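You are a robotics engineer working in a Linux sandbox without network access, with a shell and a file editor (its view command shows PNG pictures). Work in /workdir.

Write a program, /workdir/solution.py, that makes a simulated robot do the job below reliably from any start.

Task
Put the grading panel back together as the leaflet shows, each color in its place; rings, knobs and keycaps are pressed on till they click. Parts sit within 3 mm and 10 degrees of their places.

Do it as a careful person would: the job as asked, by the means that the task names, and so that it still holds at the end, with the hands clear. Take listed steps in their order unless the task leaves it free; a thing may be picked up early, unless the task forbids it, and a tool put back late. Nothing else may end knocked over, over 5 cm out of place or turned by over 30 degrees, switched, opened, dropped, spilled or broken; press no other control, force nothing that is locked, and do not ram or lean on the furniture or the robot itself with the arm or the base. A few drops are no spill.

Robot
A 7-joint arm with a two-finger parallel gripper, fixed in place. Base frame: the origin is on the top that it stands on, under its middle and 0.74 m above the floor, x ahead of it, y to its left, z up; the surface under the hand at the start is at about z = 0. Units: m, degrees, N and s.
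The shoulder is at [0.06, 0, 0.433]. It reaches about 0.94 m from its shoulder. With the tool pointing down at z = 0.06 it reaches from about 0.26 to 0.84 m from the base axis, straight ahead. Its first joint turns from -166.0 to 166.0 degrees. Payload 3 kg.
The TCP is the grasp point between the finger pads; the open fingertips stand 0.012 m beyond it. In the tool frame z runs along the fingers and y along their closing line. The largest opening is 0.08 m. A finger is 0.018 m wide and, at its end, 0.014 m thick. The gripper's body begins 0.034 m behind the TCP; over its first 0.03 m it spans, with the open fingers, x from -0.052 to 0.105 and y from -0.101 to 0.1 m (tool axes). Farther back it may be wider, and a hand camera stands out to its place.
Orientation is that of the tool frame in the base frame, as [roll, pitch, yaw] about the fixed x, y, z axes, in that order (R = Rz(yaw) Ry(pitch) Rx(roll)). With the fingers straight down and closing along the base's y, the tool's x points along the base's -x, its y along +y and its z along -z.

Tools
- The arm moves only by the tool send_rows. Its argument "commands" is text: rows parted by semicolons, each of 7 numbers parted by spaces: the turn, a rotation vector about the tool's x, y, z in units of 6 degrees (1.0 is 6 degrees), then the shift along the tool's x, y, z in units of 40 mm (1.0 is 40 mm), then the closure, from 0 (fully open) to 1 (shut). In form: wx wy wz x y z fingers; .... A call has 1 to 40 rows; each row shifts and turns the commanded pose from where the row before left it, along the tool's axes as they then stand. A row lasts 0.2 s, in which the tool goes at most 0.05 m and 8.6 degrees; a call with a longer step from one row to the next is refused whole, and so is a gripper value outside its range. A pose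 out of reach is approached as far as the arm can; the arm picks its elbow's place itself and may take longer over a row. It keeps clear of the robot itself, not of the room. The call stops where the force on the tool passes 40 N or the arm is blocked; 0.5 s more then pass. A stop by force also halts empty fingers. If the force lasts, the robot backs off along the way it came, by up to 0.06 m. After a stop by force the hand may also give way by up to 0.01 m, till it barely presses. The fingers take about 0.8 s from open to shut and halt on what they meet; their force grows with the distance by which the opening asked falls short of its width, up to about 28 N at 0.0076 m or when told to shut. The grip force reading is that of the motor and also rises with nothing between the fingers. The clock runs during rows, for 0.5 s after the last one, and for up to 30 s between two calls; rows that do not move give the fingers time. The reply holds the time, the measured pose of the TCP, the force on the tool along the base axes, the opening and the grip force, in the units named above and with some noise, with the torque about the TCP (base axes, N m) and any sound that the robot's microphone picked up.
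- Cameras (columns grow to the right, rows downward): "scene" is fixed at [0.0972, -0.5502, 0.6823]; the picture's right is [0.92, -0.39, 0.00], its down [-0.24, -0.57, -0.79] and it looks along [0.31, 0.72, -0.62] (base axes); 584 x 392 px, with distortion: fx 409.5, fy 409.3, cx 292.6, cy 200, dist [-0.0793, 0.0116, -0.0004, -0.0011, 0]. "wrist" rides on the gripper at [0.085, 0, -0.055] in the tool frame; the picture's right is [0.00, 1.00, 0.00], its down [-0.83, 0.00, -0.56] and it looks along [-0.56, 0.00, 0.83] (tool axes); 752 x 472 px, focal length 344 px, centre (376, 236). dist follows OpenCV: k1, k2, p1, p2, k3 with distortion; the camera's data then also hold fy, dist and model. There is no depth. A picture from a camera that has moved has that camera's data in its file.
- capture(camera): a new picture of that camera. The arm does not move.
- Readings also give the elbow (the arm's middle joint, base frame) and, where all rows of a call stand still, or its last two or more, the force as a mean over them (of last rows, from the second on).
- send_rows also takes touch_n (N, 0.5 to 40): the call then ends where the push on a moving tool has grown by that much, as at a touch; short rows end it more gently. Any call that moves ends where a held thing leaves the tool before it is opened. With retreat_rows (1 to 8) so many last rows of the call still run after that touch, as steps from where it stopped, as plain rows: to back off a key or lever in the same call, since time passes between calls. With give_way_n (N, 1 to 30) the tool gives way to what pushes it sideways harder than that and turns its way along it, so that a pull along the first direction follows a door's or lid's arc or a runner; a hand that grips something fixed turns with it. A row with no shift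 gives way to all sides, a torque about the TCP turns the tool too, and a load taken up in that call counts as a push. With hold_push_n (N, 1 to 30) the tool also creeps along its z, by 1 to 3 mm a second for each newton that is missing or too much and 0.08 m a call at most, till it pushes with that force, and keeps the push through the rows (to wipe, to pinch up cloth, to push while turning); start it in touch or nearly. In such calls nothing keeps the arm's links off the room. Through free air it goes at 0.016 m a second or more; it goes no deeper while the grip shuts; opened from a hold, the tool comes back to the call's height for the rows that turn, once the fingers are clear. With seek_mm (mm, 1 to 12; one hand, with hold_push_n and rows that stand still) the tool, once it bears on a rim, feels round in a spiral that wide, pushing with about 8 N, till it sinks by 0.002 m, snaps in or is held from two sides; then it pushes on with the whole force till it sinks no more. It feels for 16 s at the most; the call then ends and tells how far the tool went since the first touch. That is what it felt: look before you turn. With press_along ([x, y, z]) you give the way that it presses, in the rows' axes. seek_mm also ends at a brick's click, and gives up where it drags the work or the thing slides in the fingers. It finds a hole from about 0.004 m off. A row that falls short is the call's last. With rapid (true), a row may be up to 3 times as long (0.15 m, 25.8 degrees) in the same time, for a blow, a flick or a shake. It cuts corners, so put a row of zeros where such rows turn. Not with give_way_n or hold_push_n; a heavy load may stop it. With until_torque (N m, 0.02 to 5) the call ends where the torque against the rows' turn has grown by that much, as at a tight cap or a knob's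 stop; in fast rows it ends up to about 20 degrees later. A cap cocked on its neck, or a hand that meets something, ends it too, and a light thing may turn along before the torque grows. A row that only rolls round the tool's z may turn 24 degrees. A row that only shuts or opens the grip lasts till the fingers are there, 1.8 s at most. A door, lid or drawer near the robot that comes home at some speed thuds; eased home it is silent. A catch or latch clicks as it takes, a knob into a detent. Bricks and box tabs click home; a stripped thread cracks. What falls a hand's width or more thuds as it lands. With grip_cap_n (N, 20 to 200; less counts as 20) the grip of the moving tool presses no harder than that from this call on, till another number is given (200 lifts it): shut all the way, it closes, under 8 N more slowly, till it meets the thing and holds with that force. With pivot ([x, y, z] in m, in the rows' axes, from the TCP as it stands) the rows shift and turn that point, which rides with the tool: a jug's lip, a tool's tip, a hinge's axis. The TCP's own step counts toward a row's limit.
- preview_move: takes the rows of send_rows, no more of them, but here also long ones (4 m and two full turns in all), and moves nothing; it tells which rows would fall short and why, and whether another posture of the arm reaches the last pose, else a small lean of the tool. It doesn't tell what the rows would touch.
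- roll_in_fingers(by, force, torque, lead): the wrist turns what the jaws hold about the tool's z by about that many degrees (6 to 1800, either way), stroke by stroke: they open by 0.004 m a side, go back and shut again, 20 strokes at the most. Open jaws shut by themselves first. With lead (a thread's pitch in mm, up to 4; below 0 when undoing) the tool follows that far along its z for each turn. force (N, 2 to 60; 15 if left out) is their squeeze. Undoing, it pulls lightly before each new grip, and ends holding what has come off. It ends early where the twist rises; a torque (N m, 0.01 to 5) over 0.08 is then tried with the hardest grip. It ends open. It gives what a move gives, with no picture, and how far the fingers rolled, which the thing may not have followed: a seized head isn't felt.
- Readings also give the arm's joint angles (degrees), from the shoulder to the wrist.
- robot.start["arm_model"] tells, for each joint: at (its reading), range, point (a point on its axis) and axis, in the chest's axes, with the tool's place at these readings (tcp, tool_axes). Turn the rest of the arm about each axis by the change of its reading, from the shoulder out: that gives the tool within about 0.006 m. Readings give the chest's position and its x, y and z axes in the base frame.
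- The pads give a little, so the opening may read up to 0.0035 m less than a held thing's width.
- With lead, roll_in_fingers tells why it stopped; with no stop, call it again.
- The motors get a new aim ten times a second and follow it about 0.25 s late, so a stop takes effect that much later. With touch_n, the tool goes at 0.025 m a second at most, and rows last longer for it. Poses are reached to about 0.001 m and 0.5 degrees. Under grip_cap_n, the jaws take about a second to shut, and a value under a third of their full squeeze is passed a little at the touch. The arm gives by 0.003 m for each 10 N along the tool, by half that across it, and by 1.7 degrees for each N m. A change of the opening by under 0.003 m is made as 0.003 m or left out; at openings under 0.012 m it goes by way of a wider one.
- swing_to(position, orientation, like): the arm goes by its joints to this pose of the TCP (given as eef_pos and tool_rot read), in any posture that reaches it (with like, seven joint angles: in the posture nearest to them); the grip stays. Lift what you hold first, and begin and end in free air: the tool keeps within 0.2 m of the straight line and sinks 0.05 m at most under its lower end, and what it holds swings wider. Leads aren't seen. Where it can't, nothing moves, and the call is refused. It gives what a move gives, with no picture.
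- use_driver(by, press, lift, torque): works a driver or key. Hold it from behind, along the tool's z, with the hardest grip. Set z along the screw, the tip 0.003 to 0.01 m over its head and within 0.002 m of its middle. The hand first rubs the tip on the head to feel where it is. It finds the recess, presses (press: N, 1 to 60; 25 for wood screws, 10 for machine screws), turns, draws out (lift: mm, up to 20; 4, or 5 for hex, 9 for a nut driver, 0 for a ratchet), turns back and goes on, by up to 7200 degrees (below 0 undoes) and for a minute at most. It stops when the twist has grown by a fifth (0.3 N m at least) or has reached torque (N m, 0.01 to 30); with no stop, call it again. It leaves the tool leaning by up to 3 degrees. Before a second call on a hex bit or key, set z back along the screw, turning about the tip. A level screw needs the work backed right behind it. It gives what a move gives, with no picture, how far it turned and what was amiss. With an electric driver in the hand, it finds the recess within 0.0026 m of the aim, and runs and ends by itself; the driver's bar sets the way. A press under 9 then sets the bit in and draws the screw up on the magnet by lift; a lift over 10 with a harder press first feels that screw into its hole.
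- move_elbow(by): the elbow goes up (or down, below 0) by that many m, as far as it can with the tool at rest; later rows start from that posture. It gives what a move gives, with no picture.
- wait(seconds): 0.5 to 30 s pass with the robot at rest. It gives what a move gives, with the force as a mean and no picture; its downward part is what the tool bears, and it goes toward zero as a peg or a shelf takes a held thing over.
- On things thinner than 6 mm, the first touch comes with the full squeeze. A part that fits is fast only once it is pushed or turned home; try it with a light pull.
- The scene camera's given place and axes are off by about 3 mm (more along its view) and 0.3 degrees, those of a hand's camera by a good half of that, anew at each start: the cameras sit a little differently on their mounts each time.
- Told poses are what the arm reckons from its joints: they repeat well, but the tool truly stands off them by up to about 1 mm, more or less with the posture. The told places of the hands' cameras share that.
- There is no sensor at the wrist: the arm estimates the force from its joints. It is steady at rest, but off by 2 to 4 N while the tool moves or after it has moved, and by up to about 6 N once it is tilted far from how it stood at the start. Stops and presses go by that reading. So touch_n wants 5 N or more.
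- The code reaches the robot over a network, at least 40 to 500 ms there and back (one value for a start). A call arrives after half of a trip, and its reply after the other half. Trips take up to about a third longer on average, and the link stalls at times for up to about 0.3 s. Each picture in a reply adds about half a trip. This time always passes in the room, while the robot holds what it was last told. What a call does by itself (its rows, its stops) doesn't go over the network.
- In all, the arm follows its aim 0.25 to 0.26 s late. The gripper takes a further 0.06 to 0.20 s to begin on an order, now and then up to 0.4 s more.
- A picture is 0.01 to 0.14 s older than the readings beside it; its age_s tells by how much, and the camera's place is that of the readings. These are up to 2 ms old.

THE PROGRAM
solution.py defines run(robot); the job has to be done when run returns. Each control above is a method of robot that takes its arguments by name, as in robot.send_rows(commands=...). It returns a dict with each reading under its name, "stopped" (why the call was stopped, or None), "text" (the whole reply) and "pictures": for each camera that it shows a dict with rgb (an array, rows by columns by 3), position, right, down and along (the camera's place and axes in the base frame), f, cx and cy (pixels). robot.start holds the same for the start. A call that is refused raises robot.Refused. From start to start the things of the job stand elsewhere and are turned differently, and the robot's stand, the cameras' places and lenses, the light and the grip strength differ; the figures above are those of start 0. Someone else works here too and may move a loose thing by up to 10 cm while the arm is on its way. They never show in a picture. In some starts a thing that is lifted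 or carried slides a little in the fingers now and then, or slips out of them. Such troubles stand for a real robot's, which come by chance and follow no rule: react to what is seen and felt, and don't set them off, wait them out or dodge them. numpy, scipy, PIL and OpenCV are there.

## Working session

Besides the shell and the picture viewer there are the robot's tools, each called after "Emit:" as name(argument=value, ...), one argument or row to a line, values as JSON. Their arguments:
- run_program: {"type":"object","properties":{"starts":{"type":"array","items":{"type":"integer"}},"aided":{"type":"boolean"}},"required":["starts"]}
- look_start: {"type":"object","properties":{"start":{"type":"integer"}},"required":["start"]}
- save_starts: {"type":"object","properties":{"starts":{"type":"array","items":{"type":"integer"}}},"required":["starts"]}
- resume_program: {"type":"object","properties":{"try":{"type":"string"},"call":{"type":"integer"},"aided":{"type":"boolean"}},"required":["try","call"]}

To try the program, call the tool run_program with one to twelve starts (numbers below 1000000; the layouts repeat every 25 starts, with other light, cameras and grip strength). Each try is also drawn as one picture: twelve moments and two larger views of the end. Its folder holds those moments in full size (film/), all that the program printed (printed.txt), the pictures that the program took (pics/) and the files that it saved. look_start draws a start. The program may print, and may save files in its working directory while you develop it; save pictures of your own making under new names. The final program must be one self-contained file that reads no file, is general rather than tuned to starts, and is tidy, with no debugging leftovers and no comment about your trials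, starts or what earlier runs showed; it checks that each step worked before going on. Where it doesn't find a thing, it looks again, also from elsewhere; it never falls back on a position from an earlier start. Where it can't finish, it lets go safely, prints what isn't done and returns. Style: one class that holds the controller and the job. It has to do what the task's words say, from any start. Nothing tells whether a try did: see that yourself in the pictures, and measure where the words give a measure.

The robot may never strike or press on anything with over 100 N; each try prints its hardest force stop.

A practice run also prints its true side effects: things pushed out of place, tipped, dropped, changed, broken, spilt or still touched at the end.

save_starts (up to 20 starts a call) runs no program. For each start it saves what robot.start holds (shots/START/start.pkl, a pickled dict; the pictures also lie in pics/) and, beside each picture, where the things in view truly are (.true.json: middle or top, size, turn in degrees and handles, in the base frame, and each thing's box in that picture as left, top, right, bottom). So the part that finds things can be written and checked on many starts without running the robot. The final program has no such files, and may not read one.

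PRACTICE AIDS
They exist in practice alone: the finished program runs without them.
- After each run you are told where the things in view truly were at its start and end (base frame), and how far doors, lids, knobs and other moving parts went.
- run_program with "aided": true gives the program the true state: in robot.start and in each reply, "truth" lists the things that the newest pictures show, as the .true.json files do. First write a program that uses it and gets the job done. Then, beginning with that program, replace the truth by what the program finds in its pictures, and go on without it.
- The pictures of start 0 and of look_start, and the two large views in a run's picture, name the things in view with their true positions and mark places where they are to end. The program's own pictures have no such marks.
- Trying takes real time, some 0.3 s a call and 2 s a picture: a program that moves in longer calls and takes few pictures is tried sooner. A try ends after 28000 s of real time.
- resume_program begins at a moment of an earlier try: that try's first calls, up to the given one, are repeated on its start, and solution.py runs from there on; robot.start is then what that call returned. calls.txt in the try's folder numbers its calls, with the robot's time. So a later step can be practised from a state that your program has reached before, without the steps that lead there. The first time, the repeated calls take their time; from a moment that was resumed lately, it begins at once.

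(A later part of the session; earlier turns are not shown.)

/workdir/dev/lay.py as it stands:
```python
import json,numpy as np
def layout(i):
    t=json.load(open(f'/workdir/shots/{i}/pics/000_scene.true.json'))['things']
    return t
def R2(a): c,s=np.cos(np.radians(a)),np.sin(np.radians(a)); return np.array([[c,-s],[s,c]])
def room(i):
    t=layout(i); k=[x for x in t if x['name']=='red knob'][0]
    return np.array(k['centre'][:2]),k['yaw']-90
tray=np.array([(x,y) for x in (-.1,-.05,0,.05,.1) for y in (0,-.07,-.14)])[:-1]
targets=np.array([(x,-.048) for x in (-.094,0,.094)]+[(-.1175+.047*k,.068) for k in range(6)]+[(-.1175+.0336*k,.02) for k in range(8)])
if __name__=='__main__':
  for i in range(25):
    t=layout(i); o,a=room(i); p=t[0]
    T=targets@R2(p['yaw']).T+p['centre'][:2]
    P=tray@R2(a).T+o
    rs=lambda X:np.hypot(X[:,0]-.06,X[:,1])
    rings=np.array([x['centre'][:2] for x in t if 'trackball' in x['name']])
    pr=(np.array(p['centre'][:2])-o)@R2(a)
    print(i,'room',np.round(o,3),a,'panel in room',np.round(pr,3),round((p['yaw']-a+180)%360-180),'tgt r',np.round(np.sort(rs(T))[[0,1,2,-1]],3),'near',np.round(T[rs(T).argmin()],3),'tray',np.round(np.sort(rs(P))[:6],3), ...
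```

```bash
cd /workdir; ls -la . src dev runs; cat src/a_head.py
```

```text
.:
total 36
drwxr-xr-x  8 agent agent 4096 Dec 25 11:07 .
drwxr-xr-x 22 root  root  4096 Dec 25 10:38 ..
drwxr-xr-x  2 agent agent 4096 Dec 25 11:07 dev
drwxr-xr-x  2 agent agent 4096 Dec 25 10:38 pics
drwxr-xr-x  8 agent agent 4096 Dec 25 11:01 runs
drwxr-xr-x 27 agent agent 4096 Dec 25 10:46 shots
-rw-r--r--  1 agent agent 2889 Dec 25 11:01 solution.py
drwxr-xr-x  2 agent agent 4096 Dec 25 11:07 src
drwxr-xr-x  3 agent agent 4096 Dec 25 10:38 start0

dev:
total 6260
drwxr-xr-x 2 agent agent    4096 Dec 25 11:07 .
drwxr-xr-x 8 agent agent    4096 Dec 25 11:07 ..
-rw-r--r-- 1 agent agent  528537 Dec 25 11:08 a.jpg
-rw-r--r-- 1 agent agent 1371863 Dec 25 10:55 a.png
-rw-r--r-- 1 agent agent  379984 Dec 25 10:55 b.jpg
-rw-r--r-- 1 agent agent     575 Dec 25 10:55 ba.pkl
-rw-r--r-- 1 agent agent    1695 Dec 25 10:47 base.py
-rw-r--r-- 1 agent agent    2433 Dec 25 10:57 base2.py
-rw-r--r-- 1 agent agent    1552 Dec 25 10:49 geo.py
-rw-r--r-- 1 agent agent    1142 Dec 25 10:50 lay.py
-rw-r--r-- 1 agent agent  741039 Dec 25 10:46 m_scene0.jpg
-rw-r--r-- 1 agent agent  719886 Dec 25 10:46 m_scene1.jpg
-rw-r--r-- 1 agent agent  580938 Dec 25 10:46 m_scene2.jpg
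-rw-r--r-- 1 agent agent  703534 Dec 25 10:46 m_wrist0.jpg
-rw-r--r-- 1 agent agent  779555 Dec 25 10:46 m_wrist1.jpg
-rw-r--r-- 1 agent agent  528959 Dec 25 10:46 m_wrist2.jpg
-rw-r--r-- 1 agent agent     891 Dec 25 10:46 mont.py
-rw-r--r-- 1 agent agent    2857 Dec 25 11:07 off.py
-rw-r--r-- 1 agent agent     606 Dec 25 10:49 show.py
-rw-r--r-- 1 agent agent     745 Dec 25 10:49 t1.py
-rw-r--r-- 1 agent agent    3573 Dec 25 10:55 t2.py
-rw-r--r-- 1 agent agent    1522 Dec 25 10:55 t3.py
-rw-r--r-- 1 agent agent     828 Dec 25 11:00 t4.py
-rw-r--r-- 1 agent agent    1147 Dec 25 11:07 t5.py

runs:
total 32
drwxr-xr-x 8 agent agent 4096 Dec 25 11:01 .
drwxr-xr-x 8 agent agent 4096 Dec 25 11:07 ..
drwxr-xr-x 3 agent agent 4096 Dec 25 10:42 002_start1
drwxr-xr-x 4 agent agent 4096 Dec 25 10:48 004_start0
drwxr-xr-x 4 agent agent 4096 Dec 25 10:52 005_start0
drwxr-xr-x 4 agent agent 4096 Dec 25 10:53 006_start0
drwxr-xr-x 4 agent agent 4096 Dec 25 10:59 007_start0
drwxr-xr-x 4 agent agent 4096 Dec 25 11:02 008_start10

src:
total 40
drwxr-xr-x 2 agent agent  4096 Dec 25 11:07 .
drwxr-xr-x 8 agent agent  4096 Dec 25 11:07 ..
-rw-r--r-- 1 agent agent  6893 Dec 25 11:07 a_head.py
-rw-r--r-- 1 agent agent 22271 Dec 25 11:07 c_see.py
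"""Reassembles the grading panel in the order of its leaflet.

The hand camera finds the panel by its print and calibrates itself on it. Each part is
then found by its outline and colour, gripped (with a leaning hand where the arm's own
stand or its reach demand that), set on its seat and pressed till it clicks.
Lengths are in m, angles in degrees, forces in N.
"""
from types import SimpleNamespace as Record

import cv2
import numpy as np
from scipy.optimize import least_squares
from scipy.spatial.transform import Rotation

UP = np.array([0.0, 0.0, 1.0])

# The parts. profile: (half width, height over the foot) from the foot up; tips: how far
# over the foot the fingertips grip; seated: height of the foot on the panel; entry: how
# far over that the part meets its post.
KINDS = {
    "ball": Record(width=0.034, height=0.034, tips=0.0125, seated=0.012, entry=0.018, profile=None),
    "ring": Record(width=0.058, height=0.014, tips=0.0035, seated=0.026, entry=0.005,
                   profile=[(0.029, 0.0), (0.029, 0.0128), (0.028, 0.014)]),
    "knob": Record(width=0.018, height=0.019, tips=0.005, seated=0.0285, entry=0.0095,
                   profile=[(0.009, 0.0), (0.009, 0.0178), (0.0083, 0.019)]),
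    "keycap": Record(width=0.019, height=0.015, tips=0.003, seated=0.0295, entry=0.005,
                     profile=[(0.0094, 0.0), (0.0094, 0.010), (0.0079, 0.015)]),
}
RING_BORE = 0.0155
HUES = {"knob": {"red": 0, "green": 112, "blue": 226},
        "keycap": {"orange": 23, "yellow": 50, "teal": 172, "purple": 278}}
PAINT = {"black": (45, 45, 48), "grey": (115, 115, 120), "white": (205, 200, 195),
         "silver": (170, 170, 170), "red": (165, 45, 40), "green": (60, 125, 50),
         "blue": (45, 65, 150), "yellow": (185, 155, 45), "teal": (45, 135, 125),
         "orange": (185, 90, 40), "purple": (105, 55, 135), "panel": (65, 65, 68)}

# The panel in its own frame: u along the rows, v from the trackballs toward the knobs.
PANEL_HALF = np.array([0.145, 0.090])
PANEL_TOP = 0.026
TRAY_FLOOR = 0.004
KNOBS = ["red", "green", "blue", "white", "white", "white"]
KEYS = ["yellow", "yellow", "teal", "teal", "orange", "orange", "purple", "purple"]
WELL_UV = [(0.092 * (i - 1), -0.047) for i in range(3)]
KNOB_UV = [(0.0459 * (i - 2.5), 0.06705) for i in range(6)]
KEY_UV = [(0.03296 * (i - 3.5), 0.0201) for i in range(8)]
# The leaflet's steps, each a list of (kind, colour, place).
LEAFLET = [
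    [("ball", colour, uv) for colour, uv in zip(["black", "grey", "white"], WELL_UV)],
    [("ring", "silver", uv) for uv in WELL_UV],
    [("knob", KNOBS[i], KNOB_UV[i]) for i in range(0, 3)],
    [("knob", KNOBS[i], KNOB_UV[i]) for i in range(3, 6)],
    [("keycap", KEYS[i], KEY_UV[i]) for i in range(0, 4)],
    [("keycap", KEYS[i], KEY_UV[i]) for i in range(4, 8)],
]
# The marks printed on the panel, as (form, colour, place).
MARKS = ([("circle", colour, uv) for colour, uv in zip(KNOBS, KNOB_UV)]
         + [("bar", colour, (u, 0.00715)) for colour, (u, _) in zip(KEYS, KEY_UV)]
         + [(form, "white", (0.0919 * i - 0.1101, -0.0822))
            for i, form in enumerate(["loop", "loop", "dot"])])
# What stands on a bare seat, as (half width, top).
POSTS = {"ball": (0.021, 0.030), "knob": (0.0035, 0.038), "keycap": (0.0045, 0.034)}

# The robot: its shoulder axis, the plate that it stands on, and boxes round the hand in
# the tool frame, each as its lowest and highest corner.
SHOULDER = np.array([0.06, 0.0])
PLATE = ((-0.2, -0.125, 0.07), (0.15, 0.225, 0.10))
HAND = [((-0.022, -0.101, -0.100), (0.022, 0.101, -0.034)),
        ((-0.052, -0.022, -0.100), (-0.022, 0.022, -0.047)),
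        ((0.066, -0.018, -0.075), (0.100, 0.018, -0.043))]
# One finger, with y counted outward from its pad.
FINGER = [((-0.009, 0.0, -0.006), (0.009, 0.014, 0.012)),
          ((-0.010, 0.006, -0.020), (0.010, 0.021, -0.006)),
          ((-0.0105, 0.010, -0.036), (0.0105, 0.027, -0.020))]
CAMERA_PITCH = 34.3


def turn(axis, degrees):
    return Rotation.from_rotvec(np.radians(degrees) * np.asarray(axis, float)).as_matrix()


def unit(vectors):
    return vectors / (np.linalg.norm(vectors, axis=-1, keepdims=True) + 1e-12)


def wrap(angle, period=360.0):
    return (angle + period / 2) % period - period / 2


def heading(degrees):
    return np.array([np.cos(np.radians(degrees)), np.sin(np.radians(degrees)), 0.0])


def polar(point):
    """Distance and bearing of a point from the shoulder axis."""
    x, y = np.asarray(point)[:2] - SHOULDER
    return np.hypot(x, y), np.degrees(np.arctan2(y, x))


def tool_pose(position, yaw, lean=0.0):
    """A pose with the camera's side facing yaw and the fingers leaning toward that side."""
    axes = turn(UP, yaw) @ np.diag([1.0, -1.0, -1.0]) @ turn((0, 1, 0), lean)
    return Record(position=np.array(position, float), yaw=yaw, lean=lean, axes=axes)


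def shifted(pose, by):
    return tool_pose(pose.position + by, pose.yaw, pose.lean)


def box_points(box, spacing=1.0):
    """Points on the surface of a box."""
    ticks = [np.linspace(a, b, 2 + int((b - a) / spacing)) for a, b in zip(*box)]
    points = np.stack(np.meshgrid(*ticks), -1).reshape(-1, 3)
    return points[(np.isclose(points, box[0]) | np.isclose(points, box[1])).any(1)]


def finger_points(opening, side, spacing=1.0):
    points = np.vstack([box_points(box, spacing) for box in FINGER])
    return (points + (0, opening / 2, 0)) * (1, side, 1)


def rim(half, z, square=False, count=32):
    """A level circle or square round the z axis."""
    angles = np.arange(count) * 2 * np.pi / count
    xy = np.stack([np.cos(angles), np.sin(angles)], 1)
    if square:
        xy /= np.abs(xy).max(1, keepdims=True)
    return np.c_[half * xy, np.full(count, z)]


def project(view, points):
    """Pixel indices of points in the base frame."""
    local = (points - view.origin) @ view.axes
    return view.centre + view.focal * local[..., :2] / np.maximum(local[..., 2:], 1e-3)


def on_level(view, pixels, z):
    """Where the rays through these pixels meet the height z."""
    flat = (np.asarray(pixels, float) - view.centre) / view.focal
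    rays = np.concatenate([flat, np.ones_like(flat[..., :1])], -1) @ view.axes.T
    return view.origin + rays * (z - view.origin[2]) / np.minimum(rays[..., 2:], -1e-3)


def sample(image, pixels):
    """Values of an image at a 2-D array of pixels; zero outside of it."""
    return cv2.remap(image, np.clip(pixels, -1e4, 1e4).astype(np.float32), None, cv2.INTER_LINEAR)


def vertex(before, middle, after):
    """Offset of the peak of a parabola through three samples."""
    return np.clip(0.5 * (before - after) / np.minimum(before - 2 * middle + after, -1e-9), -1, 1)


def tones(rgb):
    """Log brightness and two colour axes."""
    mix = np.array([[1 / 3, 1 / 3, 1 / 3], [0.9, -0.9, 0.0], [0.45, 0.45, -0.9]], np.float32)
    return np.log(np.asarray(rgb, np.float32) + 25) @ mix.T
```

```bash
cd /workdir; cat src/c_see.py; cat dev/off.py; cat dev/t5.py; cat dev/base2.py
```

```text
    # ---------------------------------------------------------------- pictures

    def make_view(self, picture):
        """Wraps a picture of the hand camera together with the tool's pose in it."""
        rgb = np.ascontiguousarray(picture["rgb"], np.uint8)
        told = Rotation.from_matrix(np.stack(
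            [picture[key] for key in ("right", "down", "along")], 1)).as_matrix()
        view = Record(rgb=rgb, told_origin=np.array(picture["position"], float), told_axes=told,
                      focal=picture["f"], centre=np.array([picture["cx"], picture["cy"]]) - 0.5,
                      tones=cv2.GaussianBlur(tones(rgb), (0, 0), 0.8),
                      free=np.ones(rgb.shape[:2], np.float32))
        view.tool_axes = told @ self.mount_axes.T
        view.tool = view.told_origin - view.tool_axes @ self.mount_place
        self.correct(view, self.mount_error)
        for side in (-1, 1):
            self.blank(view, view.free, finger_points(self.state["opening"], side)
                       @ view.tool_axes.T + view.tool)
        return view

    @staticmethod
    def correct(view, error):
        """Moves the camera by an error of its mount, given in mm and degrees."""
        view.origin = view.told_origin + view.told_axes @ error[:3] / 1000
        view.axes = view.told_axes @ turn(error[3:], 1.0)

    @staticmethod
    def blank(view, mask, points):
        """Clears the pixels that a convex body covers."""
        if ((points - view.origin) @ view.axes[:, 2]).min() > 0.01:
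            hull = cv2.convexHull(np.round(project(view, points)).astype(np.int32))
            cv2.fillConvexPoly(mask, hull, 0)
            cv2.polylines(mask, [hull], True, 0, 3)

    # ---------------------------------------------------------------- the panel

    @staticmethod
    def on_panel(panel, uv, height=PANEL_TOP):
        """Base-frame points of a panel (x, y, z of its foot, yaw), from places on it."""
        uv = np.asarray(uv, float)
        return (panel[:3] + uv[..., :1] * heading(panel[3]) + uv[..., 1:] * heading(panel[3] + 90)
                + height * UP)

    def panel_uv(self, points):
        return ((points - self.panel[:3]) @ turn(UP, self.panel[3]))[..., :2]

    def seated_part(self, seat, panel=None):
        """The part of a seat as it stands once it is home."""
        panel = self.panel if panel is None else panel
        kind = KINDS[seat.kind]
        return Record(kind=seat.kind, colour=seat.colour, axes=turn(UP, panel[3]),
                      centre=self.on_panel(panel, seat.uv, kind.seated + kind.height / 2))

    @staticmethod
    def mark_pattern(form, u, v):
        """Where a mark has ink, and the surroundings that it is matched in."""
        radius = np.hypot(u, v)
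        if form == "circle":
            return abs(radius - 0.0115) < 0.0013, abs(radius - 0.0116) < 0.0027
        if form == "bar":
            return (abs(u) < 0.0093) & (abs(v) < 0.0014), (abs(u) < 0.012) & (abs(v) < 0.0028)
        return (radius < 0.0035) & (radius > (0.0023 if form == "loop" else -1)), radius < 0.005

    def panel_drawing(self, pitch):
        """The panel from above in its present state, with a strip of table round it."""
        half = PANEL_HALF + 0.012
        u, v = np.meshgrid(*[np.arange(-h, h, 0.001) + 0.0005 for h in half])
        image = np.full(u.shape + (3,), 130, np.float32)
        image[(abs(u) < PANEL_HALF[0]) & (abs(v) < PANEL_HALF[1])] = PAINT["panel"]
        for form, colour, (mu, mv) in MARKS:
            image[self.mark_pattern(form, u - mu, v - mv)[0]] = PAINT[colour]
            if form != "loop" and mv > 0:
                lower = 0.019 if form == "circle" else 0.005
                image[(abs(u - mu) < 0.009) & (abs(v - mv + lower) < 0.002)] = 125
        for seat in sorted(self.seats, key=lambda seat: seat.kind != "ring"):
            radius = np.hypot(u - seat.uv[0], v - seat.uv[1])
            if seat.done:
                image[radius < KINDS[seat.kind].width / 2] = PAINT[seat.colour]
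            elif seat.kind != "ring":
                image[radius < (0.018 if seat.kind == "ball" else 0.004)] = (
                    35 if seat.kind == "ball" else 170)
        size = tuple(int(n) for n in np.round(2 * half / pitch))
        return tones(cv2.resize(image, size, interpolation=cv2.INTER_AREA))

    def match_drawing(self, view, middle, span, yaws, pitch):
        """The best (score, panel pose) for each yaw, in a square round middle."""
        drawing = cv2.GaussianBlur(self.panel_drawing(pitch), (0, 0), 0.8)
        image = cv2.GaussianBlur(view.tones, (0, 0), pitch / 0.0025)
        mean = image.mean((0, 1))
        image = (image - mean) * view.free[..., None]
        ticks = np.arange(-span, span, pitch) + pitch / 2
        grid = np.stack(np.meshgrid(ticks, ticks), -1)
        found = []
        for yaw in yaws:
            frame = np.array([middle[0], middle[1], 0.0, yaw])
            flat = sample(image, project(view, self.on_panel(frame, grid)))
            flat[::2, ::2] += 0.05
            _, score, _, corner = cv2.minMaxLoc(cv2.matchTemplate(flat, drawing, cv2.TM_CCOEFF_NORMED))
            uv = (np.array(corner) + np.array(drawing.shape[1::-1]) / 2) * pitch - span
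            found.append((score, np.r_[self.on_panel(frame, uv, 0.0), yaw]))
        return sorted(found, key=lambda item: -item[0])

    def search_panel(self, view):
        """Looks for the panel anywhere in a picture; true if its print was found."""
        middle = on_level(view, view.centre, PANEL_TOP)
        tried = []
        for _, rough in self.match_drawing(view, middle, 0.56, range(0, 360, 5), 0.004):
            if any(abs(wrap(rough[3] - yaw)) < 12 for yaw in tried):
                continue
            tried.append(rough[3])
            _, guess = self.match_drawing(view, rough, 0.19, rough[3] + np.arange(-5, 6), 0.0015)[0]
            if self.track_panel(view, guess, needed=5):
                return True
            if len(tried) == 4:
                break
        return False

    def match_marks(self, view, panel, reach):
        """The places of the visible marks on the panel and their pixels."""
        free = view.free.copy()
        for seat in self.seats:
            if seat.done:
                self.blank(view, free, self.body(self.seated_part(seat, panel)))
            elif seat.kind in ("knob", "keycap"):
                half, top = POSTS[seat.kind]
                post = np.vstack([rim(half, PANEL_TOP), rim(half, top)])
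                self.blank(view, free, post + self.on_panel(panel, seat.uv, 0.0))
        if self.held:
            self.blank(view, free, self.body(self.carried(view.tool, view.tool_axes)))
        pitch = 0.0004
        margin = int(reach / pitch)
        places, pixels = [], []
        for form, colour, uv in MARKS:
            half = {"circle": 37, "bar": 31}.get(form, 13) + margin
            ticks = np.arange(-half, half + 1) * pitch
            grid = np.stack(np.meshgrid(ticks, ticks), -1)
            inner = (slice(margin, -margin),) * 2
            lookup = project(view, self.on_panel(panel, grid + uv))
            ink, around = self.mark_pattern(form, *np.moveaxis(grid[inner], -1, 0))
            mask = around & (sample(free, lookup[inner]) > 0.99)
            if mask.sum() < (0.45 if form == "circle" else 0.85) * around.sum():
                continue
            patch = sample(view.tones, lookup) @ (tones(PAINT[colour]) - tones(PAINT["panel"]))
            pixel = np.linalg.norm(self.on_panel(panel, uv) - view.origin) / view.focal
            pattern = cv2.GaussianBlur(ink.astype(np.float32), (0, 0), max(1.0, pixel / pitch))
            scores = np.nan_to_num(cv2.matchTemplate(
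                patch, pattern, cv2.TM_CCOEFF_NORMED, mask=mask.astype(np.float32)), posinf=0.0)
            _, score, _, (i, j) = cv2.minMaxLoc(scores)
            if 0.72 < score <= 1.0 and 0 < min(i, j) and max(i, j) < 2 * margin:
                shift = np.array([i + vertex(*scores[j, i - 1:i + 2]),
                                  j + vertex(*scores[j - 1:j + 2, i])]) - margin
                places.append(uv)
                pixels.append(project(view, self.on_panel(panel, uv + shift * pitch)))
        return np.reshape(places, (-1, 2)), np.reshape(pixels, (-1, 2))

    def track_panel(self, view, guess=None, needed=3):
        """Refines the panel's pose from its marks; true if enough of them agree."""
        panel = self.panel if guess is None else guess
        scale = np.array([0.001, 0.001, 0.001, 0.5])
        for reach in (0.006, 0.002):
            places, pixels = self.match_marks(view, panel, reach)
            if len(places) < needed:
                return False

            def misses(step, start=panel, places=places, pixels=pixels):
                pose = start + step * scale
                seen = project(view, self.on_panel(pose, places)) - pixels
                return np.r_[seen.ravel(), 0.02 * step, 300 * pose[2]]

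            fit = least_squares(misses, np.zeros(4), loss="soft_l1", f_scale=0.4)
            panel = panel + fit.x * scale
        agreeing = np.linalg.norm(fit.fun[:pixels.size].reshape(-1, 2), axis=1) < 1.5
        if agreeing.sum() < max(needed, 0.6 * len(places)):
            return False
        self.panel = panel
        return True

    def fit_mount(self, sightings):
        """Solves for the error of the camera's mount from (view, places, pixels) of the marks.

        Returns the typical miss in pixels of each view.
        """
        scale = np.array([0.001, 0.001, 0.001, 1.0])
        weights = np.array([0, 0, 0.3, 0, 0.1, 0.1, 0.1, 1, 1, 1])

        def misses(x):
            for view, places, pixels in sightings:
                self.correct(view, x[4:])
                yield project(view, self.on_panel(x[:4] * scale, places)) - pixels

        fit = least_squares(lambda x: np.r_[np.vstack(list(misses(x))).ravel(), weights * x],
                            np.r_[self.panel / scale, self.mount_error], loss="soft_l1", f_scale=0.4)
        self.panel, self.mount_error = fit.x[:4] * scale, fit.x[4:]
        return [np.median(np.linalg.norm(miss, axis=1)) for miss in misses(fit.x)]

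    # ---------------------------------------------------------------- the parts

    @staticmethod
    def body(part):
        """Points whose convex hull is the part."""
        kind = KINDS[part.kind]
        radius = kind.width / 2
        profile = kind.profile or [(radius * np.sin(a), radius * (1 - np.cos(a)))
                                   for a in np.linspace(0.2, np.pi - 0.2, 9)]
        points = [rim(half, z - kind.height / 2, part.kind == "keycap") for half, z in profile]
        return np.vstack(points) @ part.axes.T + part.centre

    def outline(self, view, part):
        """Points on the edges that a part shows, and the outward normals of their images."""
        kind = KINDS[part.kind]
        loops = []
        if part.kind == "ball":
            sight = part.centre - view.origin
            share = kind.width / 2 / np.linalg.norm(sight)
            across = unit(np.cross(sight, view.axes[:, 0]))
            frame = np.stack([across, np.cross(unit(sight), across), unit(sight)])
            loops.append(part.centre + rim(np.sqrt(1 - share ** 2), -share) @ frame * kind.width / 2)
        else:
            upright = (view.origin - part.centre) @ part.axes[:, 2] > kind.height
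            pale = part.colour in ("white", "silver")
            if not (pale and upright):
                points = self.body(part)
                hull = cv2.convexHull(project(view, points).astype(np.float32), returnPoints=False)
                loops.append(points[hull[:, 0]])
            else:
                half, z = kind.profile[-1]
                tops = [rim(half + 0.0004, z - 0.0004 - kind.height / 2)]
                tops += [rim(RING_BORE, kind.height / 2)] * (part.kind == "ring")
                loops += [top @ part.axes.T + part.centre for top in tops]
        points, normals = [], []
        for loop in loops:
            loop = np.vstack([loop, loop[:1]])
            arc = np.r_[0, np.cumsum(np.linalg.norm(np.diff(project(view, loop), axis=0), axis=1))]
            spots = [np.stack([np.interp((np.arange(40) + at) / 40 * arc[-1], arc, coordinate)
                               for coordinate in loop.T], 1) for at in (0.2, 0.5, 0.8)]
            before, pixels, after = (project(view, spot) for spot in spots)
            normal = unit((after - before)[:, ::-1] * (1, -1))
            points.append(spots[1])
            normals.append(normal * np.sign(np.sum(normal * (pixels - pixels.mean(0)))))
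        return np.vstack(points), np.vstack(normals)

    def find_edges(self, view, part, reach):
        """For each visible outline point, the offset and strength of the edge beside it."""
        points, normals = self.outline(view, part)
        pixels = project(view, points)
        shown = sample(view.free, pixels[None])[0] > 0.99
        steps = np.arange(-2 * reach - 2, 2 * reach + 3) / 2
        lines = pixels[:, None] + steps[:, None] * normals[:, None]
        along = (normals[:, ::-1] * (1, -1))[:, None]
        profiles = sum(sample(view.tones, lines + k * along) for k in (-1, 0, 1)) / 3
        slopes = profiles[:, 2:] - profiles[:, :-2]
        coloured = part.colour in HUES.get(part.kind, ())
        strength = np.linalg.norm(slopes * ((0.3, 1, 1) if coloured else (1, 1, 1)), axis=2)
        peaks = (strength[:, 1:-1] >= strength[:, 2:]) & (strength[:, 1:-1] >= strength[:, :-2])
        merit = peaks * strength[:, 1:-1] * np.exp(-0.5 * (steps[2:-2] / reach) ** 2)
        rows, best = np.arange(len(points)), merit.argmax(1) + 1
        offsets = steps[best + 1] + vertex(*(strength[rows, best + k] for k in (-1, 0, 1))) / 2
        found = strength[rows, best] * (merit.max(1) > 0) * shown
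        return Record(points=points, normals=normals, offsets=offsets, strength=found, shown=shown)

    def fit_part(self, view, part, freedoms, reaches=(4, 3, 2, 2)):
        """Fits a part to the edges in a picture.

        A freedom is (shift, turn, spread): what one unit of it does to the part, and by how
        many units it may be off. The result's quality is the share of the outline with an edge.
        """
        part = Record(**vars(part))
        shifts, turns, spreads = (np.array(column, float) for column in zip(*freedoms))
        total = np.zeros(len(freedoms))
        for reach in reaches:
            edges = self.find_edges(view, part, reach)
            motions = shifts[:, None] + np.cross(np.radians(turns)[:, None], edges.points - part.centre)
            moves = project(view, edges.points + motions) - project(view, edges.points)
            slopes = (moves * edges.normals).sum(2).T
            step = np.zeros(len(freedoms))
            for tolerance in (reach, reach / 2, reach / 3):
                weights = (edges.strength / (edges.strength + 0.04)
                           / (1 + ((edges.offsets - slopes @ step) / tolerance) ** 2) ** 2)
                step = np.linalg.solve((slopes.T * weights) @ slopes + np.diag(spreads ** -2.0),
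                                       (slopes.T * weights) @ edges.offsets - total / spreads ** 2)
            total += step
            part.centre = part.centre + step @ shifts
            part.axes = turn(step @ turns, 1.0) @ part.axes
        edges = self.find_edges(view, part, 3)
        slack = max(0.7, 0.0004 * view.focal / np.linalg.norm(part.centre - view.origin))
        support = np.minimum(edges.strength / 0.03, 1) * np.exp(-0.5 * (edges.offsets / slack) ** 2)
        part.shown = edges.shown.mean()
        part.quality = support.sum() / max(edges.shown.sum(), 0.7 * len(support))
        return part

    def fit_loose(self, view, part, reaches=(4, 3, 2, 2)):
        """Fits a part that rests where it is, free to slide and to turn about the vertical."""
        still = np.zeros(3)
        freedoms = [((0.001, 0, 0), still, 20), ((0, 0.001, 0), still, 20)]
        if part.kind == "keycap":
            freedoms.append((still, UP, 30))
        return self.fit_part(view, part, freedoms, reaches)

    def shade(self, view, part):
        """The colour of a part's face and of what lies round it."""
        kind = KINDS[part.kind]
        spread = 0.75 if part.kind == "ring" else 0.5
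        lift = 0.0 if part.kind == "ball" else kind.height / 2
        face = part.centre + rim(spread * kind.width / 2, lift)
        ground = part.centre + rim(kind.width / 2 + 0.018, -kind.height / 2)
        colours = []
        for points in (face, ground):
            pixels = project(view, points)[None]
            shown = sample(view.free, pixels)[0] > 0.99
            values = sample(view.rgb, pixels)[0][shown]
            colours.append(np.median(values, axis=0) if len(values) else np.ones(3))
        return colours

    def name_colour(self, view, part):
        """The colour of a fitted part, or None if no such part has it."""
        face, ground = self.shade(view, part)
        hue, saturation, _ = cv2.cvtColor(np.float32(face)[None, None], cv2.COLOR_RGB2HSV)[0, 0]
        part.lightness = face.mean() / max(ground.mean(), 1.0)
        if saturation > 0.33 and part.kind in HUES:
            hues = {**HUES["knob"], **HUES["keycap"]}
            colour = min(hues, key=lambda name: abs(wrap(hues[name] - hue)))
            return colour if colour in HUES[part.kind] else None
        if part.kind == "ball" and (saturation < 0.33 or part.lightness < 0.5):
            return "black" if part.lightness < 0.55 else "grey" if part.lightness < 1.03 else "white"
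        if saturation < 0.33 and part.kind == "ring":
            return "silver"
        return "white" if part.kind == "knob" and part.lightness > 1.05 else None

    def colour_guesses(self, view, floor):
        """Rough places of coloured knobs and keycaps, from patches of their hues."""
        hsv = cv2.cvtColor(cv2.GaussianBlur(view.rgb, (0, 0), 1).astype(np.float32), cv2.COLOR_RGB2HSV)
        vivid = (hsv[..., 1] > 0.36) & (hsv[..., 2] > 25) & (view.free > 0)
        names = [(kind, colour) for kind in HUES for colour in HUES[kind]]
        nearest = np.argmin([abs(wrap(hsv[..., 0] - HUES[kind][colour])) for kind, colour in names], 0)
        for index, (kind, colour) in enumerate(names):
            mask = cv2.morphologyEx(np.uint8(vivid & (nearest == index)), cv2.MORPH_OPEN, np.ones((3, 3)))
            _, _, stats, middles = cv2.connectedComponentsWithStats(mask)
            for area, pixel in zip(stats[1:, cv2.CC_STAT_AREA], middles[1:]):
                centre = on_level(view, pixel, floor + KINDS[kind].height / 2)
                depth = (centre - view.origin) @ view.axes[:, 2]
                if 0.3 < area / (0.02 * view.focal / depth) ** 2 < 3.0:
                    yield [Record(kind=kind, colour=colour, centre=centre, axes=turn(UP, yaw))
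                           for yaw in ((0, 22, 45, 67) if kind == "keycap" else (0,))]

    def round_guesses(self, view, kind, floor):
        """Rough places of balls, rings or white knobs, from the circles that they show."""
        light = cv2.GaussianBlur(view.tones[..., 0], (0, 0), 1.0)
        slope = cv2.Sobel(light, cv2.CV_32F, 1, 0) / 8 + 1j * cv2.Sobel(light, cv2.CV_32F, 0, 1) / 8
        doubled = slope ** 2 / (abs(slope) ** 2 + 0.012 ** 2) * view.free
        field = np.dstack([doubled.real, doubled.imag]).astype(np.float32)
        shape = KINDS[kind]
        height, width = light.shape
        pixels = np.stack(np.meshgrid(np.arange(0, width, 2), np.arange(0, height, 2)), -1)
        lift = 0.0 if kind == "ball" else shape.height / 2
        centres = on_level(view, pixels, floor + shape.height / 2 + lift)
        sight = centres - view.origin
        axes = [np.array([1.0, 0, 0]), np.array([0, 1.0, 0])]
        if kind == "ball":
            across = unit(np.cross(sight, view.axes[:, 0]))
            axes = [across, np.cross(unit(sight), across)]
        scores = np.zeros(pixels.shape[:2], np.float32)
        radii = [shape.width / 2 - 0.0004] + [RING_BORE] * (kind == "ring")
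        for radius in radii:
            a, b = (np.float32(project(view, centres + radius * axis)
                               - project(view, centres - radius * axis)) / 2 for axis in axes)
            for cos, sin, _ in np.float32(rim(1.0, 0.0, count=16)):
                tangent = b * cos - a * sin
                x, y = tangent[..., 0], tangent[..., 1]
                value = sample(field, np.float32(pixels) + a * cos + b * sin)
                scores -= (value[..., 0] * (x * x - y * y) + value[..., 1] * 2 * x * y) / (x * x + y * y + 1e-6)
        scores *= (np.linalg.norm(sight, axis=2) < 0.7) / (16 * len(radii))
        peaks = (scores == cv2.dilate(scores, np.ones((7, 7)))) & (scores > 0.4)
        colour = {"ball": "grey", "ring": "silver", "knob": "white"}[kind]
        for index in np.argsort(-scores[peaks])[:25]:
            yield [Record(kind=kind, colour=colour, centre=centres[peaks][index] - lift * UP, axes=np.eye(3))]

    def detect(self, view, kinds):
        """The loose parts of these kinds that stand upright in a picture."""
        guesses = [guess for guess in self.colour_guesses(view, TRAY_FLOOR) if guess[0].kind in kinds]
        for kind in kinds:
            if kind != "keycap":
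                guesses += self.round_guesses(view, kind, TRAY_FLOOR)
        parts = []
        for starts in guesses:
            if not self.on_table(starts[0].centre):
                continue
            part = max((self.fit_loose(view, start) for start in starts), key=lambda fit: fit.quality)
            if part.quality > 0.3:
                part.colour = self.name_colour(view, part)
                if part.colour and (part.kind == "ball" or part.colour == starts[0].colour):
                    parts.append(part)
        return parts

    def on_table(self, point):
        """Whether a loose part could rest on the table at this point."""
        if polar(point)[0] > 1.0 or (np.all(point[:2] > np.add(PLATE[0][:2], 0.02))
                                     and np.all(point[:2] < np.subtract(PLATE[1][:2], 0.02))):
            return False
        return self.panel is None or np.any(abs(self.panel_uv(point)) > PANEL_HALF)

import sys,json,pickle,glob,time
import numpy as np,cv2
sys.path.insert(0,'/workdir/dev')
import os
if os.path.exists('/workdir/src/b_init.py'):
    src=''.join(open(f).read() for f in sorted(glob.glob('/workdir/src/?_*.py')))
else:
    src=open('/workdir/src/a_head.py').read()+'''class PanelJob:
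    def __init__(self,robot):
        self.state=robot.start; self.panel=None; self.held=None; self.mount_error=np.zeros(6)
        self.seats=[Record(kind=k,colour=c,uv=uv,done=False) for st in LEAFLET for k,c,uv in st]
        p=robot.start['pictures']['wrist']; R=Rotation.from_euler('xyz',robot.start['tool_rot'],degrees=True).as_matrix()
        self.mount_axes=R.T@Rotation.from_matrix(np.stack([p[k] for k in ('right','down','along')],1)).as_matrix(); self.mount_place=R.T@(p['position']-robot.start['eef_pos'])
'''+open('/workdir/src/c_see.py').read()
open('/tmp/sol_off.py','w').write(src)
exec(compile(src,'/tmp/sol_off.py','exec'))
from lay import *
def job(i): return PanelJob(Record(start=pickle.load(open(f'/workdir/shots/{i}/start.pkl','rb')),Refused=ValueError))
def loadpic(f):
    p=json.load(open(f[:-4]+'.json')); p['rgb']=cv2.imread(f)[...,::-1].copy(); p['position']=np.array(p['position']); return p
TR=[('keycap','purple'),('knob','white'),('keycap','yellow'),('keycap','teal'),('knob','white'),('keycap','orange'),('knob','red'),('keycap','purple'),('knob','green'),('keycap','yellow'),('knob','blue'),('keycap','orange'),('knob','white'),('keycap','teal')]
def truth(i):
    t=layout(i%25); o,a=room(i%25); g=[x for x in t if x['name']=='green knob']
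    if g: d=np.array(g[0]['centre'][:2])-o; a=np.degrees(np.arctan2(d[1],d[0]))+90
    out=[(k,c,q) for (k,c),q in zip(TR,tray@R2(a).T+o)]
    for x in t:
        if x['name']=='trackball ring': out.append(('ring','silver',np.array(x['centre'][:2])))
        elif 'trackball' in x['name']: out.append(('ball',x['name'].split()[0],np.array(x['centre'][:2])))
    return out
def draw(J,view,parts,s=1):
    im=cv2.resize(view.rgb,None,fx=s,fy=s,interpolation=cv2.INTER_CUBIC)
    for p in parts:
        for q in project(view,J.outline(view,p)[0]): cv2.circle(im,tuple(np.round((q+.5)*s-.5).astype(int)),0,(0,255,0),-1)
        q=project(view,p.centre)*s; cv2.putText(im,'%s %.2f'%((p.colour or '?')[:2],getattr(p,'quality',0)),(int(q[0])+8,int(q[1])-8),0,.4,(255,255,0),1)
    return im
def judge(J,view,i,parts,tol=.012):
    T=truth(i); used=set(); good=[];bad=[];miss=[]
    for p in parts:
        m=[k for k,t in enumerate(T) if t[0]==p.kind and np.linalg.norm(t[2]-p.centre[:2])<tol]
        if m: used.add(m[0]); good.append((p,T[m[0]]))
        else: bad.append(p)
    for k,t in enumerate(T):
        px=project(view,np.r_[t[2],.012]+rim(KINDS[t[0]].width/2+.003,0))
        if k not in used and sample(view.free,px[None]).min()>.99: miss.append(t)
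    return good,bad,miss
from off import *
G={};ims=[]
for i in range(25):
    J=job(i); v=J.make_view(J.state['pictures']['wrist']); t=time.time(); ok=J.search_panel(v); t1=time.time()-t
    tp=layout(i)[0]
    vis=sample(v.free,project(v,J.on_panel(np.r_[tp['centre'][:2],0,tp['yaw']],[m[2] for m in MARKS]))[None])[0].sum()
    msg='panel %s vis %d'%(None if not ok else np.round([*(1000*(J.panel[:3]-[*tp['centre'][:2],0])),wrap(J.panel[3]-tp['yaw'])],1),vis)
    J.panel=np.r_[tp['centre'][:2],0,tp['yaw']]
    t=time.time(); parts=J.detect(v,list(KINDS)); good,bad,miss=judge(J,v,i,parts)
    print(i,msg,'%.1f %.1fs'%(t1,time.time()-t),'good',len(good),'wrong',[(p.colour,t[1]) for p,t in good if p.colour!=t[1]],'bad',[(p.kind,p.colour,round(p.quality,2)) for p in bad if p.quality>.55],'miss',[t[:2] for t in miss])
    for p,t in good: G.setdefault(t[:2],[]).append((p.quality,p.lightness))
    ims.append(draw(J,v,parts))
for k,v in G.items(): v=np.array(v); print(k,len(v),np.round(np.percentile(v[:,0],[0,10,50]),2),np.round(np.percentile(v[:,1],[0,50,100]),2))
cv2.imwrite('a.jpg',np.vstack([np.hstack([ims[a],ims[b]]) for a,b in ((3,5),(6,14))])[...,::-1])
import numpy as np, cv2, pickle, time
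from scipy.spatial.transform import Rotation as Rot
def down(yaw, lean=0.0):
    c,s=np.cos(np.radians(yaw)),np.sin(np.radians(yaw))
    R=np.array([[c,s,0],[s,-c,0],[0,0,-1.0]])
    return R@Rot.from_rotvec([0,np.radians(lean),0]).as_matrix()
class B:
    def __init__(s,robot):
        s.r=robot; s.last=robot.start; s.g=1-s.last['opening']/.08; s.cp,s.cR=s.pose()
    def pose(s):
        return np.array(s.last['eef_pos']),Rot.from_euler('xyz',s.last['tool_rot'],degrees=True).as_matrix()
    def rows(s,p,R,step=0.045,ang=8.0):
        p0,R0=s.cp,s.cR
        rv=Rot.from_matrix(R0.T@R).as_rotvec()
        n=max(1,int(np.ceil(np.linalg.norm(p-p0)/step)),int(np.ceil(np.degrees(np.linalg.norm(rv))/ang)))
        out=[];Rk=R0
        for k in range(n):
            d=Rk.T@(p-p0)/n
            out.append(list(np.degrees(rv)/n/6)+list(d/0.04)+[s.g])
            Rk=Rk@Rot.from_rotvec(rv/n).as_matrix()
        return out
    def send(s,rows,tag='',**k):
        s.last=r=s.r.send_rows(commands='; '.join(' '.join('%.5f'%v for v in r) for r in rows),**k)
        known=('stopped','text','t','eef_pos','tool_rot','wrist_force','wrist_torque','opening','grip_force','joint angles','elbow',"joints allow a turn about the tool's z of",'chest position','chest axes','truth','pictures')
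        print(tag,len(rows),k,'t',r['t'],r['eef_pos'],r['tool_rot'],'F',r['wrist_force'],'open',r['opening'],r['grip_force'],r['stopped'],{a:b for a,b in r.items() if a not in known})
        return r
    def move(s,p,R=None,tag='',hold=0,**k):
        R=s.cR if R is None else R; p=np.array(p,float)
        kk={a:k.pop(a) for a in ('step','ang') if a in k}
        s.send(s.rows(p,R,**kk)+[[0]*6+[s.g]]*hold,tag,**k)
        q,Q=s.pose(); print('     err mm',np.round((q-p)*1000,2),'deg',np.round(np.degrees(Rot.from_matrix(Q@R.T).as_rotvec()),2))
        if s.last['stopped'] or 'hold_push_n' in k or np.linalg.norm(q-p)>.004: s.cp,s.cR=q,Q
        else: s.cp,s.cR=p,R
    def grip(s,w,**k):
        s.g=1-w/.08; s.send([[0]*6+[s.g]],'grip',**k)
    def snap(s,name,cam='wrist'):
        r=dict(s.r.capture(camera=cam)); r['state']={a:b for a,b in s.last.items() if a!='pictures'}
        pickle.dump(r,open(name+'.pkl','wb'))
        return r
P0=np.array([.34028,.25551,.026,98.08])
def W(u,v,z):
    c,s=np.cos(np.radians(P0[3])),np.sin(np.radians(P0[3])); return np.array([P0[0]+c*u-s*v,P0[1]+s*u+c*v,z])
```

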